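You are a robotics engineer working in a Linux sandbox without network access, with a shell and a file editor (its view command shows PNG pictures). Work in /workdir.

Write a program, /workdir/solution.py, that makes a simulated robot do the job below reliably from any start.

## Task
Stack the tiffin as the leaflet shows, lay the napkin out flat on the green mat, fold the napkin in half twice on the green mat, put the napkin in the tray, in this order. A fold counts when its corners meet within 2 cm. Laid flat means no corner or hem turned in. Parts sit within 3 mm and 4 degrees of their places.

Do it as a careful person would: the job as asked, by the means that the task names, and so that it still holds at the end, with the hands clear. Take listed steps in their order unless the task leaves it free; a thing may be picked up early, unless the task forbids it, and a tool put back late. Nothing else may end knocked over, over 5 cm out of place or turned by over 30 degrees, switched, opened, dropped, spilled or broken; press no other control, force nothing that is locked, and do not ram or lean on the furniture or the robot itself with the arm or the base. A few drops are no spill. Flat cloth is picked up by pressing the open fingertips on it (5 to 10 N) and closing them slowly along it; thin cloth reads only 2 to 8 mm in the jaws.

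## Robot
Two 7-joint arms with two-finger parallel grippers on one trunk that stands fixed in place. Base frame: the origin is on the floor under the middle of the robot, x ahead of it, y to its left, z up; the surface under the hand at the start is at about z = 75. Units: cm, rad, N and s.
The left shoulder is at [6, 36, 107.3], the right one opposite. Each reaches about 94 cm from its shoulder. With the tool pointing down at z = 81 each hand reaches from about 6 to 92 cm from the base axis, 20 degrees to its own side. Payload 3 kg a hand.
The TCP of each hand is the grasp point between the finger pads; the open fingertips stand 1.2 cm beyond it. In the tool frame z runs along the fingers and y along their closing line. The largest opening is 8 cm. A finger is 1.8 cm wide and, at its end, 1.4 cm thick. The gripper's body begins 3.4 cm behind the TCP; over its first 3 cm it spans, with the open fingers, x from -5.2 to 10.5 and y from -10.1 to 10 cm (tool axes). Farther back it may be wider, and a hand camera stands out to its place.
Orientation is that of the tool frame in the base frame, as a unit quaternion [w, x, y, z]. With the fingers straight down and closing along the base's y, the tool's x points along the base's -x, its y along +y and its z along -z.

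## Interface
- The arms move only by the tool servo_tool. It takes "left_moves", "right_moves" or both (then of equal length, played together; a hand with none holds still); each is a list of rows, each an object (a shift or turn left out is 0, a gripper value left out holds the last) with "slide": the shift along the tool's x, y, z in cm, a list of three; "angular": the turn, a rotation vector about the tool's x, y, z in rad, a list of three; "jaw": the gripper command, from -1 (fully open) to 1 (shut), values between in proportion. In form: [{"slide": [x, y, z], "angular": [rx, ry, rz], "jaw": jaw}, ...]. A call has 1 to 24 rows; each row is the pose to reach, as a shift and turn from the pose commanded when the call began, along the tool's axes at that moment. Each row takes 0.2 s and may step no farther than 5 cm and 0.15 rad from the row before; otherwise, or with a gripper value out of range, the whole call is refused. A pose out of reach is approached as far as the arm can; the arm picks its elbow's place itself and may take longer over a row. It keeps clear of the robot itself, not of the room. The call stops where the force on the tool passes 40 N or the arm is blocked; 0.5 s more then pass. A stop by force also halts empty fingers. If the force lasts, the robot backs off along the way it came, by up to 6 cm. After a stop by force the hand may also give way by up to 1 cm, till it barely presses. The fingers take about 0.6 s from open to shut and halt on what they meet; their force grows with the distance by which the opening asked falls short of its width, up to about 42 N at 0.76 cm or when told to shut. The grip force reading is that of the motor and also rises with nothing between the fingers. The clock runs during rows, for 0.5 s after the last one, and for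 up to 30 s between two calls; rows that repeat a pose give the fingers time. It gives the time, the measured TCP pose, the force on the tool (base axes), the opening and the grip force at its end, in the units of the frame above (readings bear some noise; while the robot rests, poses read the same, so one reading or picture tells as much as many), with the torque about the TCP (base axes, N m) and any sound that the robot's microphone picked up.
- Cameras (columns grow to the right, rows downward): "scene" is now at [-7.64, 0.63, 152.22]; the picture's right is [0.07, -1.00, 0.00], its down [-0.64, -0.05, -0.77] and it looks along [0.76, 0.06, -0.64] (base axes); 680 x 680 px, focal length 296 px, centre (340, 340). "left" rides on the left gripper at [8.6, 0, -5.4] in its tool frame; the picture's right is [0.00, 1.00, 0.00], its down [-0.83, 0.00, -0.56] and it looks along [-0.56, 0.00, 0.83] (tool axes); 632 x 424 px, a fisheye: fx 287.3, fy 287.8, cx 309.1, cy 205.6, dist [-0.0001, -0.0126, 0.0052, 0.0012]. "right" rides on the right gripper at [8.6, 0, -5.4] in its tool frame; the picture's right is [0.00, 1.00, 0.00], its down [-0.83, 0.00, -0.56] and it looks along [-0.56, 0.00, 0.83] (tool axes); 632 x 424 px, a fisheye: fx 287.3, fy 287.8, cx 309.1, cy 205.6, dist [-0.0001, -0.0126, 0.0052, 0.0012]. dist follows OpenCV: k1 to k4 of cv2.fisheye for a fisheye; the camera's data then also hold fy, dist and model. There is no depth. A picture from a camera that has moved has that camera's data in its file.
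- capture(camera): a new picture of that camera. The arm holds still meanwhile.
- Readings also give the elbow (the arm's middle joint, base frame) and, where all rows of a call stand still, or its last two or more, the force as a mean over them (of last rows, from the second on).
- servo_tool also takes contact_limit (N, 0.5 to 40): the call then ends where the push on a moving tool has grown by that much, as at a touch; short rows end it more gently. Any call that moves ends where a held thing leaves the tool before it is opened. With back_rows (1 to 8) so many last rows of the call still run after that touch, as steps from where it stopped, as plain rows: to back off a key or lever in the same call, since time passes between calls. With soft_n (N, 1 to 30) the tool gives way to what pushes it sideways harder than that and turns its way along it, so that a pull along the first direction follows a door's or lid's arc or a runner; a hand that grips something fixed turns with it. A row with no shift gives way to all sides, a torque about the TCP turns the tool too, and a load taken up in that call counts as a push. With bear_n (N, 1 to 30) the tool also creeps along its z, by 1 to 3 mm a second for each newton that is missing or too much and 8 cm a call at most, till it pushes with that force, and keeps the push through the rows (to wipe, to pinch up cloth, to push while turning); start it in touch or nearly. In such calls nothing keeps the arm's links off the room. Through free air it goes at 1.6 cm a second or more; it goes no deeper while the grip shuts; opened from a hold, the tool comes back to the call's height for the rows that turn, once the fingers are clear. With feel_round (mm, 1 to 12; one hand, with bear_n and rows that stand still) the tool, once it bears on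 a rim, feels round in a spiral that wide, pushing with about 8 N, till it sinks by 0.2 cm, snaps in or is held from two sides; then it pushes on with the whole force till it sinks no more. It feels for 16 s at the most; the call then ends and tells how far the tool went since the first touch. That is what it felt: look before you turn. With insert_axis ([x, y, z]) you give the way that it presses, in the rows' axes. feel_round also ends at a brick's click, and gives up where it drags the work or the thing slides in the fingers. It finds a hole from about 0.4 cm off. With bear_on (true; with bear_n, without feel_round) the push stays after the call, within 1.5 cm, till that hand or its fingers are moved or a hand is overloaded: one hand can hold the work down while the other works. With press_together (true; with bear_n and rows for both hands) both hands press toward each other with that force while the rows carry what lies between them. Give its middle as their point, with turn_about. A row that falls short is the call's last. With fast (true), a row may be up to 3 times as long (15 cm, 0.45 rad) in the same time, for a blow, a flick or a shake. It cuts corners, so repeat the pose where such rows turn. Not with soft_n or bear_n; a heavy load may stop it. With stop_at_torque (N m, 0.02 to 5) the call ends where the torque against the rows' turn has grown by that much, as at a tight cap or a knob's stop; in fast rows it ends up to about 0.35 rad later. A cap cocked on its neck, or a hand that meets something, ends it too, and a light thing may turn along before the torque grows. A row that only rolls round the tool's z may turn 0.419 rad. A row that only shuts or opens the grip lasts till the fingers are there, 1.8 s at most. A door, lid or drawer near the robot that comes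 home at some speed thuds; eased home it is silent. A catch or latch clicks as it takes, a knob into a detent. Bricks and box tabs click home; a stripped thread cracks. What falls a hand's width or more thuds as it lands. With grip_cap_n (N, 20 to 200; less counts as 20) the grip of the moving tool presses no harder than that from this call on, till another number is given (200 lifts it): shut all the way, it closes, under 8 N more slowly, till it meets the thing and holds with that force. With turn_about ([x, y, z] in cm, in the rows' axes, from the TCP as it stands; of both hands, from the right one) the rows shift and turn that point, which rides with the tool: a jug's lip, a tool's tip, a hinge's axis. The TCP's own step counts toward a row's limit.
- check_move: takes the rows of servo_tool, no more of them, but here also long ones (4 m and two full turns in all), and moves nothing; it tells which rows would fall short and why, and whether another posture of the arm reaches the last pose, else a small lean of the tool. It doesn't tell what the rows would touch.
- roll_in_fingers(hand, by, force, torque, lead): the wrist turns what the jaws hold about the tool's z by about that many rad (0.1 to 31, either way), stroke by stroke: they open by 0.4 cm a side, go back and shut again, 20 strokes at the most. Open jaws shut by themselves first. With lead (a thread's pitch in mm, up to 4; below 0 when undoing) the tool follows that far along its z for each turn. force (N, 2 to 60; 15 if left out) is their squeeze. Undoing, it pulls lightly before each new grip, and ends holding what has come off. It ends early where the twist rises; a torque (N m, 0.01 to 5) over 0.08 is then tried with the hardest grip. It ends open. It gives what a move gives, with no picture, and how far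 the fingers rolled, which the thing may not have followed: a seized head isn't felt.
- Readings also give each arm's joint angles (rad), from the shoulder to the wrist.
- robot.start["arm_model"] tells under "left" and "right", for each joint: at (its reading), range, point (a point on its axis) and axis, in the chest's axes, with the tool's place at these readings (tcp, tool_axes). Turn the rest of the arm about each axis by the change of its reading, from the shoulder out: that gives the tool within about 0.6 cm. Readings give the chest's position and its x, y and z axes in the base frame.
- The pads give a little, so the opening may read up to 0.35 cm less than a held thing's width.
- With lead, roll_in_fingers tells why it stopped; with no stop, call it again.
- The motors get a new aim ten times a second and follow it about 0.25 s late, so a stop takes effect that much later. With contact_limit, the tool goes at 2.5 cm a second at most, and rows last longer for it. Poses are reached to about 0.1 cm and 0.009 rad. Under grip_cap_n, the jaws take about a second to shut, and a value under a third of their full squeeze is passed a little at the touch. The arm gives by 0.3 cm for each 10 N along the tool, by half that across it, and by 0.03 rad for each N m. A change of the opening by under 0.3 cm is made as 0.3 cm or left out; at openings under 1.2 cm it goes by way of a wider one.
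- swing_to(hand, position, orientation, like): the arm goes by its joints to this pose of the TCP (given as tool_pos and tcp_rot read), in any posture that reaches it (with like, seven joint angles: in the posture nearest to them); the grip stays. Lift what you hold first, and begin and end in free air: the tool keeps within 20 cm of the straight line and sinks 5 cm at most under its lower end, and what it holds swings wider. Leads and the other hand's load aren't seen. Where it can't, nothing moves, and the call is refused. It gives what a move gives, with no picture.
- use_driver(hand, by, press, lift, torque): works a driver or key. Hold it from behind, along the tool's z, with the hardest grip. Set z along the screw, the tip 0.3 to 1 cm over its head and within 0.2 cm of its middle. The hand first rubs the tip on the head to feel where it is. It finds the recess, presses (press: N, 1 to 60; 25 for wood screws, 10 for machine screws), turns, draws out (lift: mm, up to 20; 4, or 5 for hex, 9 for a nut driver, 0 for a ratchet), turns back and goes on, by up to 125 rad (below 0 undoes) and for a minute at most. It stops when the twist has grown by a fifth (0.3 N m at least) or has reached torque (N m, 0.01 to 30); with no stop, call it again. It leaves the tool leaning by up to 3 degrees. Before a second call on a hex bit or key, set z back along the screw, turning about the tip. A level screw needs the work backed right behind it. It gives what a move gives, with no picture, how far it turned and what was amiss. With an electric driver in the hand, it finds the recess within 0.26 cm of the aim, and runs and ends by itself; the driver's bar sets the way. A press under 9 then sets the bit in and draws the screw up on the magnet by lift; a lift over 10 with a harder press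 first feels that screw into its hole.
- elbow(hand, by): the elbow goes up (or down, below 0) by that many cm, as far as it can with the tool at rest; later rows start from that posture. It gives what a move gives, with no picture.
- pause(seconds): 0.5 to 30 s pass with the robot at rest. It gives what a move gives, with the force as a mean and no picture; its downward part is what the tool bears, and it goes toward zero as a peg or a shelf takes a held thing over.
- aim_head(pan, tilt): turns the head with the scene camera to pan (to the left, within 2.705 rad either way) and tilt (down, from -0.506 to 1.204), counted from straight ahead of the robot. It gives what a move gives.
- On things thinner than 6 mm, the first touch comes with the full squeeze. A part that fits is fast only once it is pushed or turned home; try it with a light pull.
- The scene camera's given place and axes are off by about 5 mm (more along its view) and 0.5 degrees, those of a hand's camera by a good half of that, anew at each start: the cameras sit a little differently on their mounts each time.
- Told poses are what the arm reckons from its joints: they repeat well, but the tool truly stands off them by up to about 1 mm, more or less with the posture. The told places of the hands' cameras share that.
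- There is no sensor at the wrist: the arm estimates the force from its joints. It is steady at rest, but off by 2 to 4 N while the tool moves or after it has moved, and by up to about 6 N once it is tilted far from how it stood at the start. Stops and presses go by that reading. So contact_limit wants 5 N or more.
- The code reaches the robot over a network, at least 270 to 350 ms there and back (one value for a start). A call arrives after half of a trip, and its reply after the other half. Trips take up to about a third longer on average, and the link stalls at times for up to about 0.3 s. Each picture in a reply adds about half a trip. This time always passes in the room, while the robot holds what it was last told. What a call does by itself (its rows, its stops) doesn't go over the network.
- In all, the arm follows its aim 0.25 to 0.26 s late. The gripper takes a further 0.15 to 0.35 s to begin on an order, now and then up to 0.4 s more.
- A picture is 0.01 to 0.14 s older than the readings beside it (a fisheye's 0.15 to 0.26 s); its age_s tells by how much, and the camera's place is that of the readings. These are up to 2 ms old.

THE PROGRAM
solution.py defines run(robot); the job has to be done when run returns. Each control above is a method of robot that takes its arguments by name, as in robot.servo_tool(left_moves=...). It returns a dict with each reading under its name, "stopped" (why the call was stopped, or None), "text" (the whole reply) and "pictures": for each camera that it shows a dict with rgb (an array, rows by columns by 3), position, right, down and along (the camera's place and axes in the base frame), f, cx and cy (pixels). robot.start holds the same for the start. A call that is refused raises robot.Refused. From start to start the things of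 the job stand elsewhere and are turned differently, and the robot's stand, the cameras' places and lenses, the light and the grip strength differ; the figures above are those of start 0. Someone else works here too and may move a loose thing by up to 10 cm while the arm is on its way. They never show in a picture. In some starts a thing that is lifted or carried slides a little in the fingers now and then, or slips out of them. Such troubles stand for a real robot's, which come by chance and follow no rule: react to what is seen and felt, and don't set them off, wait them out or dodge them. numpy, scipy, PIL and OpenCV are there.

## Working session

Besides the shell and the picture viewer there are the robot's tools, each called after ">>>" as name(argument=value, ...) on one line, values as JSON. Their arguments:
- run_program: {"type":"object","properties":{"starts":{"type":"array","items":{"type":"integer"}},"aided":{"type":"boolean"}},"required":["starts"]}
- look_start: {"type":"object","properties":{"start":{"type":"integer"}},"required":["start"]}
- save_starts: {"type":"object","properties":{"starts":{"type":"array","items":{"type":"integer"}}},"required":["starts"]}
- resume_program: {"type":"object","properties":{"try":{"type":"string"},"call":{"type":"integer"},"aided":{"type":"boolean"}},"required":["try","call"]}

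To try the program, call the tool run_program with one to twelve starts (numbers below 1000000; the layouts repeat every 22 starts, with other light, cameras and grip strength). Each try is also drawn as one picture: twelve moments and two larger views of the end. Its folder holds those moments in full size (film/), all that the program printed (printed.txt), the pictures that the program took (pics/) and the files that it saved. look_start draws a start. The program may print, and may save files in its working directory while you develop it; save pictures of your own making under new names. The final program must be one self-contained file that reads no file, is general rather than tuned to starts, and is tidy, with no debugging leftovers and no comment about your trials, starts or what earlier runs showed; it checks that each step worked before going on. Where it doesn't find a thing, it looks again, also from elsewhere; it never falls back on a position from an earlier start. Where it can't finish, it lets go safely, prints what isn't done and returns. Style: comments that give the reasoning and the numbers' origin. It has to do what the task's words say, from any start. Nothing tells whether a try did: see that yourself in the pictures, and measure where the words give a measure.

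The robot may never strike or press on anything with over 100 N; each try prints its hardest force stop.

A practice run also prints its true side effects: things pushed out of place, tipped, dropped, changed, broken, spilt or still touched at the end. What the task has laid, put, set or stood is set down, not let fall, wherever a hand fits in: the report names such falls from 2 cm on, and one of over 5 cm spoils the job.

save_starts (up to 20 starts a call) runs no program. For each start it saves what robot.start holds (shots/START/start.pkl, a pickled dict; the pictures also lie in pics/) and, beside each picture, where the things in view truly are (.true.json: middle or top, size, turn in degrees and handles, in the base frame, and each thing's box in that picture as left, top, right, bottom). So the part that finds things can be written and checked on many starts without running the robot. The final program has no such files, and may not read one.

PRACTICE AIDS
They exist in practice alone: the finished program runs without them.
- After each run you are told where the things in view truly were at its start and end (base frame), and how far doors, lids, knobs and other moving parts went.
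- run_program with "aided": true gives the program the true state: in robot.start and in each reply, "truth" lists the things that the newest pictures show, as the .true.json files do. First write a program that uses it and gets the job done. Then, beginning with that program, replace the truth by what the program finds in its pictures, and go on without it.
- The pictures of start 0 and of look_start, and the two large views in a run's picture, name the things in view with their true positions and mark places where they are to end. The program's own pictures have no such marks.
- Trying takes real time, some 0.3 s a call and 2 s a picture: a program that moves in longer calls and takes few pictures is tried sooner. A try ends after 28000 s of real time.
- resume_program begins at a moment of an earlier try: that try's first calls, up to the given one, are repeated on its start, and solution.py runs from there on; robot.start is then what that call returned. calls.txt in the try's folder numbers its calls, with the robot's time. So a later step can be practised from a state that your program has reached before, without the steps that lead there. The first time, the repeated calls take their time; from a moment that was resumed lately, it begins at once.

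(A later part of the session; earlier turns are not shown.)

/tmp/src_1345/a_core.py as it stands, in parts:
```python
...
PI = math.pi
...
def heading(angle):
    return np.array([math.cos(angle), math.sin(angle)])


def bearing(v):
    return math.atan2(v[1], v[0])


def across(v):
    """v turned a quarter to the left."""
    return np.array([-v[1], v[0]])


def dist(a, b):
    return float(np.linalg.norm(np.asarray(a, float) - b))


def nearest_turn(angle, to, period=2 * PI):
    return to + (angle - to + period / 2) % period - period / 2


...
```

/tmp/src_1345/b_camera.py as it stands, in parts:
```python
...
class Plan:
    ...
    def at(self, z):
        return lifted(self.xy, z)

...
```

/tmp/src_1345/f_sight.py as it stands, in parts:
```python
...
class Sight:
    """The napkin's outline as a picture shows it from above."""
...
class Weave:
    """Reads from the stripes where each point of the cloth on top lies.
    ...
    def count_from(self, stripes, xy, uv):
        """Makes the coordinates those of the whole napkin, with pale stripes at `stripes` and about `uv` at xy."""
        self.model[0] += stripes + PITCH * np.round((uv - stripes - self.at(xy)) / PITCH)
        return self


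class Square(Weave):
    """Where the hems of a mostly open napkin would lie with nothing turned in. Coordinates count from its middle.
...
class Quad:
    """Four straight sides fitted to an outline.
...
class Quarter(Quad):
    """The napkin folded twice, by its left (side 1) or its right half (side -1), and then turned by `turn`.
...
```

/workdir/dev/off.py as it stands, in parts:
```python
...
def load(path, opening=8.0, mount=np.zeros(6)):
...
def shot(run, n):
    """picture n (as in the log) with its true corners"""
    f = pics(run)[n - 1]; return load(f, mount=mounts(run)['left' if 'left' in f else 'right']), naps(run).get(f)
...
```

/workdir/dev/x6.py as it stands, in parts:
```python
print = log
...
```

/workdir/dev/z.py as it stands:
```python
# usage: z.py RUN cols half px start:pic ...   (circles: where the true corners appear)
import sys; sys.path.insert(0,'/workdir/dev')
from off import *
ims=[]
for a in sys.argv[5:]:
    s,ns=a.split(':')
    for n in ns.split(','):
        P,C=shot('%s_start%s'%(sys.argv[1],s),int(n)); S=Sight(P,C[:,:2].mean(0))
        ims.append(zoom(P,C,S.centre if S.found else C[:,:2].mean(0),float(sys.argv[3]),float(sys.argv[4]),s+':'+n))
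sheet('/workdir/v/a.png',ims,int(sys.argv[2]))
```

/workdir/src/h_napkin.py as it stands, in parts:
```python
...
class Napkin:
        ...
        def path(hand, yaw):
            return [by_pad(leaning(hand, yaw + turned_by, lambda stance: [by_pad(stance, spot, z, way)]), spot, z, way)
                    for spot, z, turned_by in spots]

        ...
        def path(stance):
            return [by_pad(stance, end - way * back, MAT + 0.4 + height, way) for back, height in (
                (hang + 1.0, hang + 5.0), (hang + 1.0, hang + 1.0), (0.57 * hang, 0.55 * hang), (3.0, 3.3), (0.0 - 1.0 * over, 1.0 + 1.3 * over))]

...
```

```bash
cd /workdir; ls -la /tmp/strips.pk; python3 - <<'E'
import pickle,numpy as np
np.set_printoptions(suppress=True,precision=1,linewidth=200)
r=pickle.load(open('/tmp/strips.pk','rb'))
for x in r:
    s=(x['R'][1]+x['L'][1])/2
    print(x['name'],'s %.1f (R %.1f L %.1f)'%(s,x['R'][1],x['L'][1]),'dx R %.1f L %.1f'%(x['R'][0],x['L'][0]),'sh %.1f'%x['shear'],'-(ve) %.1f'%(-sum(x['ve'])),np.round(x['ve'],1),'len-26.6 %.1f'%(x['lengths'][2]-26.6),'far',np.round(x['far'],1),'uf',np.round(x['uf'],1),'ends',x['lengths'][1::2],'gaps',x['gaps'][2:])
E
rm -f v/a.png; python3 dev/z.py 075 3 16 330 143:23,153:25,156:26,143:20,153:22,156:23
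```

```text
-rw-r--r-- 1 agent agent 36748 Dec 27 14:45 /tmp/strips.pk
068:111:23 s -1.8 (R -1.9 L -1.6) dx R 3.1 L 0.6 sh -1.6 -(ve) 0.4 [-13.8  13.4] len-26.6 0.0 far [15.8 13.9] uf [1.3 1. ] ends [14.4 12. ] gaps [0.2 0.1]
068:85:22 s 0.3 (R 0.2 L 0.3) dx R 0.4 L 0.3 sh -0.2 -(ve) 0.2 [-13.5  13.4] len-26.6 -0.2 far [14.  13.9] uf [1.2 1. ] ends [12.4 12.7] gaps [0.2 0.3]
068:88:23 s 0.1 (R 0.0 L 0.2) dx R 0.6 L 3.5 sh -0.7 -(ve) 0.1 [-13.5  13.4] len-26.6 -0.2 far [13.8 14.7] uf [0.9 0.9] ends [11.9 13.9] gaps [0.3 0.1]
068:90:23 s -1.7 (R -1.8 L -1.6) dx R 3.6 L 0.3 sh -1.0 -(ve) 0.9 [-14.3  13.4] len-26.6 0.0 far [14.9 14.7] uf [1.1 0.8] ends [13.3 13.8] gaps [0.2 0.5]
068:93:28 s 0.5 (R 0.1 L 1.0) dx R -0.4 L 0.7 sh 1.5 -(ve) -0.4 [-13.4  13.8] len-26.6 -0.2 far [14.8 14.7] uf [0.9 1. ] ends [12.9 13.2] gaps [0.1 0.3]
068:96:23 s -2.0 (R -2.5 L -1.6) dx R 3.2 L -0.8 sh -0.8 -(ve) 1.0 [-14.2  13.3] len-26.6 -0.5 far [15.7 13.6] uf [1.1 0.8] ends [13.1 12.8] gaps [0.1 0.1]
068:97:22 s 0.7 (R 1.1 L 0.4) dx R 0.4 L 0.4 sh 0.0 -(ve) -0.0 [-13.4  13.4] len-26.6 -0.3 far [14.  13.9] uf [1.1 1. ] ends [12.5 12.7] gaps [0.2 0.3]
071:101:22 s 0.5 (R 0.7 L 0.4) dx R 0.8 L 0.5 sh 0.3 -(ve) -0.2 [-13.4  13.6] len-26.6 -0.2 far [14. 14.] uf [1.1 0.8] ends [12.2 12.9] gaps [0.1 0.3]
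071:96:20 s 0.8 (R 0.4 L 1.1) dx R -0.5 L 0.7 sh 1.3 -(ve) -0.3 [-13.3  13.6] len-26.6 -0.4 far [14.7 14.7] uf [1.1 1.3] ends [13.1 13.3] gaps [0.4 0.2]
071:98:22 s 0.8 (R 1.3 L 0.4) dx R 1.6 L 0.4 sh 0.7 -(ve) 0.1 [-13.5  13.4] len-26.6 -0.2 far [13.9 14. ] uf [0.9 0.9] ends [12.7 12.7] gaps [0.  0.3]
071:99:22 s -0.1 (R -0.5 L 0.3) dx R 0.4 L 0.5 sh 0.2 -(ve) -0.2 [-13.4  13.6] len-26.6 -0.0 far [14.7 14.7] uf [1.3 1.2] ends [13.  13.4] gaps [0.3 0.3]
072:112:16 s 0.7 (R 0.9 L 0.5) dx R 1.3 L 0.3 sh 0.5 -(ve) 0.1 [-13.5  13.4] len-26.6 0.2 far [13.9 14. ] uf [0.9 1. ] ends [12.6 13. ] gaps [0.1 0.2]
072:113:18 s 0.1 (R 0.2 L -0.1) dx R 1.0 L 0.3 sh -0.4 -(ve) 0.1 [-13.6  13.5] len-26.6 -0.3 far [14. 14.] uf [1.  0.9] ends [12.8 12.6] gaps [0.3 0.2]
072:114:18 s -0.3 (R -0.4 L -0.2) dx R 0.8 L 0.3 sh -0.6 -(ve) 0.0 [-13.5  13.5] len-26.6 0.0 far [14.7 14.7] uf [1.2 1.1] ends [13.5 13.5] gaps [0.3 0.2]
072:115:22 s -1.1 (R -1.6 L -0.7) dx R 1.7 L 2.4 sh -1.3 -(ve) 0.4 [-13.6  13.2] len-26.6 -0.5 far [13.8 13.6] uf [1.  0.9] ends [13.1 12.8] gaps [0.2 0.1]
072:116:17 s 0.4 (R 0.7 L 0.2) dx R 0.5 L 0.4 sh 0.2 -(ve) -0.2 [-13.4  13.6] len-26.6 -0.5 far [14.  13.9] uf [1.1 1. ] ends [12.6 12.8] gaps [0.3 0.4]
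072:117:16 s -0.9 (R -1.5 L -0.3) dx R -0.4 L 0.1 sh -0.3 -(ve) 0.1 [-13.4  13.3] len-26.6 -0.2 far [14.7 14.7] uf [1.1 1.1] ends [13.4 13.4] gaps [0.1 0.4]
072:118:16 s -1.1 (R -1.2 L -1.0) dx R 0.7 L 0.9 sh -2.0 -(ve) 0.5 [-13.9  13.4] len-26.6 -0.3 far [13.8 14.1] uf [1.  0.7] ends [12.7 13. ] gaps [0.1 0.1]
072:122:22 s 0.1 (R 0.3 L -0.1) dx R 2.4 L 1.2 sh -0.0 -(ve) 0.1 [-13.5  13.4] len-26.6 0.3 far [15.3 15.1] uf [0.8 0.9] ends [13.9 13.2] gaps [0.1 0.3]
072:133:21 s 1.5 (R 1.9 L 1.1) dx R 1.4 L 0.5 sh 0.1 -(ve) -0.1 [-13.5  13.5] len-26.6 0.3 far [14.6 14.7] uf [1.  1.2] ends [13.5 13.1] gaps [0.1 0.3]
073:121:21 s -0.3 (R 0.3 L -1.0) dx R 1.3 L 0.3 sh -0.1 -(ve) 0.1 [-13.8  13.7] len-26.6 0.3 far [13.4 13.2] uf [1.1 1.2] ends [12.6 12.2] gaps [0.3 1.7]
073:124:25 s -0.6 (R -0.3 L -1.0) dx R -0.8 L 0.1 sh -0.4 -(ve) -0.4 [-13.4  13.8] len-26.6 1.0 far [13.4 13.3] uf [0.2 0.3] ends [13.4 13.4] gaps [0.9 0.6]
073:128:23 s -0.4 (R -0.4 L -0.4) dx R 0.5 L 0.2 sh 0.3 -(ve) -0.1 [-13.6  13.7] len-26.6 0.2 far [13.4 13.4] uf [0.1 0.2] ends [13.6 12.8] gaps [0.1 0.6]
073:130:18 s 1.1 (R 1.8 L 0.3) dx R -0.2 L 0.2 sh 0.8 -(ve) 0.4 [-13.8  13.4] len-26.6 0.9 far [12.7 13.6] uf [0.1 0.2] ends [13.3 13.3] gaps [0.9 0.3]
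073:155:17 s -0.8 (R -0.5 L -1.1) dx R 0.3 L 0.4 sh -1.4 -(ve) -0.6 [-13.4  14. ] len-26.6 1.1 far [13.4 13.5] uf [0.3 0.2] ends [12.8 13.3] gaps [0.1 0.4]
073:173:18 s 0.7 (R 1.1 L 0.4) dx R 0.6 L -0.7 sh 1.0 -(ve) 0.5 [-13.8  13.4] len-26.6 0.7 far [13.4 13.4] uf [0.1 0.2] ends [13.7 13. ] gaps [0.7 0.7]
074:132:20 s 0.2 (R 0.4 L 0.0) dx R 0.4 L -0.3 sh -0.7 -(ve) 0.2 [-13.5  13.3] len-26.6 0.5 far [13.6 13.5] uf [1.1 1. ] ends [12.5 12.8] gaps [0.3 0.4]
074:135:21 s 1.0 (R 2.2 L -0.2) dx R -0.6 L 0.1 sh 1.0 -(ve) 0.4 [-13.9  13.5] len-26.6 0.9 far [13.1 13.5] uf [0.2 0.3] ends [13.1 13.2] gaps [1.  0.8]
074:136:23 s -1.9 (R -2.0 L -1.7) dx R 0.4 L -0.2 sh -1.7 -(ve) -0.2 [-13.9  14.1] len-26.6 1.6 far [13.3 13.5] uf [1.2 1.1] ends [12.7 12.4] gaps [0.2 0.4]
074:137:18 s -1.0 (R -0.8 L -1.3) dx R 0.2 L 0.3 sh -1.8 -(ve) -0.8 [-13.3  14.1] len-26.6 1.2 far [13.5 13.4] uf [0.3 0.1] ends [13.1 13.2] gaps [0.7 0.6]
074:139:22 s -0.7 (R -0.8 L -0.7) dx R 0.6 L 0.3 sh -0.3 -(ve) -0.2 [-13.4  13.6] len-26.6 0.8 far [13.4 13.2] uf [0.4 0.1] ends [13.1 13. ] gaps [1.3 0.1]
074:140:17 s -1.1 (R -0.5 L -1.7) dx R -0.3 L 1.8 sh -1.5 -(ve) -1.6 [-13.4  15. ] len-26.6 1.6 far [13.6 13.4] uf [0.  0.2] ends [13.7 13. ] gaps [0.8 1.5]
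074:141:24 s -1.5 (R -1.0 L -2.1) dx R -0.4 L -0.5 sh -1.8 -(ve) -0.6 [-13.5  14.1] len-26.6 1.3 far [13.4 13.6] uf [1. 1.] ends [12.1 12.9] gaps [0.3 1. ]
074:142:17 s -0.7 (R -0.6 L -0.8) dx R 0.4 L -0.3 sh -1.2 -(ve) -0.2 [-13.7  13.9] len-26.6 1.3 far [13.4 13.4] uf [1.1 1. ] ends [12.2 13.1] gaps [0.1 1.2]
074:177:22 s -0.5 (R 0.0 L -1.0) dx R 0.5 L 0.2 sh -0.4 -(ve) -0.4 [-13.5  13.9] len-26.6 0.8 far [13.3 13.6] uf [0.3 0.1] ends [12.7 13.6] gaps [0.1 0.5]
075:143:16 s 0.5 (R 1.1 L -0.1) dx R 1.0 L 0.4 sh -0.6 -(ve) 0.1 [-13.5  13.4] len-26.6 0.6 far [12.9 13.4] uf [0.6 0.2] ends [12.5 13.5] gaps [0.7 1. ]
075:146:17 s -1.2 (R -1.5 L -1.0) dx R 0.9 L 0.8 sh -1.6 -(ve) -0.8 [-13.4  14.2] len-26.6 1.0 far [13.4 13.5] uf [0.2 0.2] ends [13.1 13.1] gaps [0.5 0.7]
075:150:27 s -0.6 (R -0.3 L -0.9) dx R 0.9 L 1.1 sh -0.9 -(ve) -0.7 [-13.3  14. ] len-26.6 0.2 far [13.6 11.8] uf [0.9 1. ] ends [12.6 11.8] gaps [0.1 0.1]
075:153:19 s 1.2 (R 1.2 L 1.2) dx R -0.8 L 1.4 sh -0.0 -(ve) -0.1 [-13.4  13.5] len-26.6 0.3 far [13.  13.5] uf [0.2 0.3] ends [13.4 13.2] gaps [0.7 0.2]
075:156:20 s -0.8 (R -1.1 L -0.6) dx R 1.5 L 0.4 sh -0.6 -(ve) 0.1 [-13.6  13.5] len-26.6 1.0 far [13.7 13.7] uf [1.1 1. ] ends [13.  12.6] gaps [0.1 0.3]Traceback (most recent call last):
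  File "/workdir/dev/z.py", line 6, in <module>
    s,ns=a.split(':')
    ^^^^
ValueError: too many values to unpack (expected 2)
```

View /workdir/v/a.png

```text
The path /workdir/v/a.png does not exist. Please provide a valid path.
```

```bash
cd /workdir; rm -f v/a.png; python3 dev/z.py 075 3 16 330 143:23 153:25 156:26 143:20 153:22 156:23
```

```text
bash: 19808 Killed                     python3 dev/z.py 075 3 16 330 143:23 153:25 156:26 143:20 153:22 156:23
```

View /workdir/v/a.png

```text
The path /workdir/v/a.png does not exist. Please provide a valid path.
```

```bash
cd /workdir; cat dev/z.py; rm -f v/a.png; timeout 60 python3 dev/z.py 075 3 16 20 143:23 153:25 156:26 143:20 153:22 156:23
```

```text
# usage: z.py RUN cols half px start:pic ...   (circles: where the true corners appear)
import sys; sys.path.insert(0,'/workdir/dev')
from off import *
ims=[]
for a in sys.argv[5:]:
    s,ns=a.split(':')
    for n in ns.split(','):
        P,C=shot('%s_start%s'%(sys.argv[1],s),int(n)); S=Sight(P,C[:,:2].mean(0))
        ims.append(zoom(P,C,S.centre if S.found else C[:,:2].mean(0),float(sys.argv[3]),float(sys.argv[4]),s+':'+n))
sheet('/workdir/v/a.png',ims,int(sys.argv[2]))
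```

View /workdir/v/a.png

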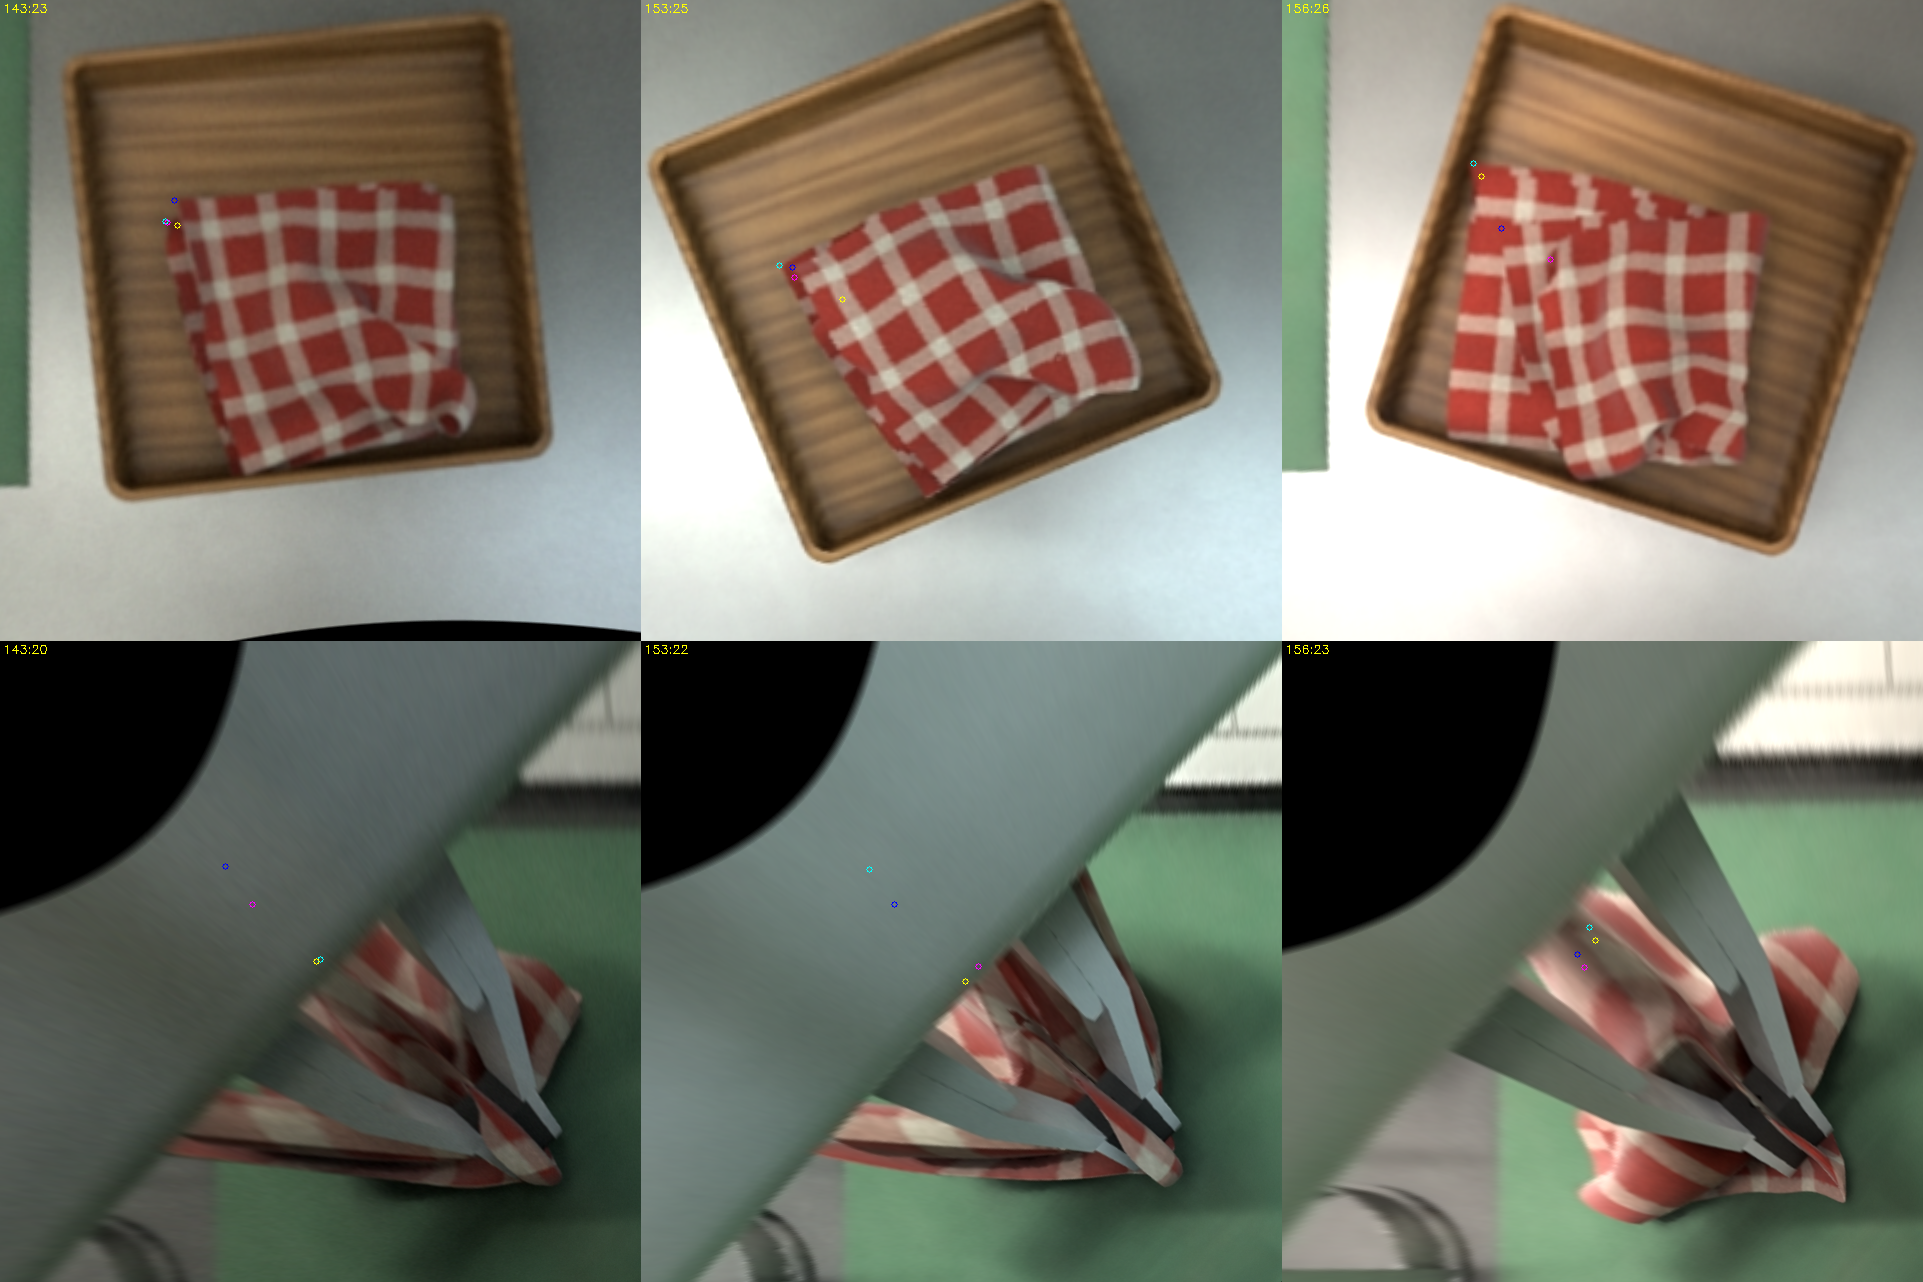

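```bash
cd /workdir; cat > dev/tq.py <<'E'
import sys; sys.path.insert(0,'/workdir/dev')
from off import *
np.set_printoptions(suppress=True,precision=1,linewidth=200)
for run,flat,pics,side in (('075_start143',15,(18,23),-1),('075_start153',18,(20,25),-1),('075_start156',19,(21,26),-1),('075_start146',16,(18,23),1)):
    P,C=shot(run,flat); Q=Square(Sight(P,C[:,:2].mean(0)))
    for n in pics:
        P,C=shot(run,n); S=Sight(P,C[:,:2].mean(0)-(5,0),76.2 if n==pics[1] else 76.0)
        q0=Quad(S.border); oc=min(q0.corners,key=lambda c:dist(c,C[:,:2].mean(0)))
        turn=nearest_turn(bearing(oc-q0.centre)+side*PI/4,0)
        q=Quarter(S,Q.stripes,side,turn)
        ax=np.array([heading(turn),across(heading(turn))])
        top=Weave(S,-ax).count_from(Q.stripes,q.open_corner,Square.RING[int(side<0)])
        cs=sorted(q.corners,key=lambda c:c@heading(turn-side*PI/4))
        print(run,n,'turn %.2f'%turn,'fit %.2f'%q.fit,'tip-oc',q.tip-q.open_corner,'len',q.lengths,'gaps',q.gaps,'ex %.1f'%q.excess,'uv corners',top.at(np.array(cs)).ravel(),'true-oc',(C[:,:2]-q.open_corner).ravel())
E
timeout 200 python3 dev/tq.py; cat src/b_camera.py | sed -n 1,225p | grep -n "def \|^[A-Z]" 
```

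```text
075_start143 18 turn 0.09 fit 1.00 tip-oc [ 0.  -0.3] len [12.5 12.8 13.1 12.3] gaps [0.1 0.  0.5 0.3] ex 0.3 uv corners [ -1.2  -1.  -14.4  -0.8  -1.1 -13.4 -13.6 -13.9] true-oc [ 0.2 -0.3 -0.1  0.   0.2 -0.5 -0.2 -0.3]
075_start143 23 turn 0.19 fit 0.77 tip-oc [-0.4 -1. ] len [11.6 10.8 13.4 13.7] gaps [0.3 0.1 0.5 1.1] ex 1.4 uv corners [ -0.8  -1.9   0.4 -14.4 -12.5  -0.4 -14.3 -14.5] true-oc [-0.6 -0.3 -0.8 -0.9 -0.1 -1.1 -1.  -0.7]
075_start153 20 turn 0.04 fit 1.00 tip-oc [ 0.  -0.2] len [12.9 12.7 13.  12.7] gaps [0.3 0.1 0.2 0.5] ex 0.3 uv corners [ -0.9  -0.8 -13.7  -0.8  -0.8 -13.8 -13.6 -13.8] true-oc [ 0.3 -0.2 -2.4 -1.7 -0.2 -0.  -1.1 -1.7]
075_start153 25 turn 0.52 fit 0.83 tip-oc [-0.1 -1.1] len [12.1 11.  13.3 12.5] gaps [0.1 0.1 0.3 0.8] ex 1.1 uv corners [ -0.9  -1.4 -12.6  -0.9  -1.1 -14.1 -14.2 -14.5] true-oc [-0.1 -0.6 -1.6 -3.5 -0.2 -1.2 -0.5 -1.1]
075_start156 21 turn 0.05 fit 1.00 tip-oc [ 0.5 -0.6] len [12.8 13.1 13.3 13.2] gaps [0.1 0.1 0.  0.4] ex 0.2 uv corners [ -0.2  -0.8 -13.4  -0.9  -0.  -13.6 -13.2 -14.2] true-oc [-0.  -0.5  0.1 -1.  -0.   0.3 -0.8 -1.5]
075_start156 26 turn -0.14 fit 0.49 tip-oc [-3.2  0.8] len [13.8 12.  14.  13.5] gaps [0.1 0.4 0.2 0.5] ex 1.5 uv corners [  1.8  -1.7 -10.3   1.1  -0.2 -15.5 -14.  -12.5] true-oc [-0.5  0.3 -1.1 -0.1 -3.5 -1.  -5.2 -3.5]
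075_start146 18 turn -0.07 fit 1.00 tip-oc [-0.   0.7] len [12.6 12.8 13.6 12.4] gaps [0.2 0.1 0.6 0.2] ex 0.2 uv corners [ -1.    1.  -13.5   0.8  -0.7  13.6 -13.6  14.3] true-oc [-0.2 -0.2 -0.5 -0.1 -0.2  1.  -1.3  1.8]
075_start146 23 turn 0.18 fit 0.86 tip-oc [-1.   0.1] len [12.8 13.1 16.  13.4] gaps [1.4 0.7 0.8 1.2] ex 1.6 uv corners [ -1.2  -0.2 -15.   -2.1  -0.8  13.  -14.6  14. ] true-oc [-2.2 -1.  -2.3 -0.9 -1.3  0.1 -0.4  6.4]
5:CAMERA = np.array([8.6, 0.0, -5.4])     # a hand's camera in its tool frame
6:CAMERA_TILT = math.atan2(0.56, 0.83)    # it looks this far across the fingers
9:def stretch(hand, p):
20:def azimuth(hand, xy):
24:def view_pose(hand, target, height, turn=0.0, back=0.0):
41:    def __init__(self, centre, half, cell):
47:    def at(self, z):
50:    def outline(self, mask):
58:    def read(self, layer, xy):
62:def lifted(xy, z):
67:def lookup(image, uv):
76:def box_points(x, y, z, count=(3, 3, 3)):
80:def finger_boxes(opening):
90:    def __init__(self, data, hand_pose, opening, mount):
102:    def hide(self, points):
108:    def set_mount(self, mount):
113:    def project(self, points):
121:    def on_level(self, uv, z):
130:    def colours(self, points):
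133:    def sees(self, points):
136:    def edge_fit(self, points, ahead, blur):
156:def greenness(rgb):
160:def rough_mat(picture):
171:def bounding_box(points):
179:def mat_edge_pixels(picture, mat):
200:def calibrate(views, mat):
207:    def set_mounts(values):
214:    def misfit(values):
```

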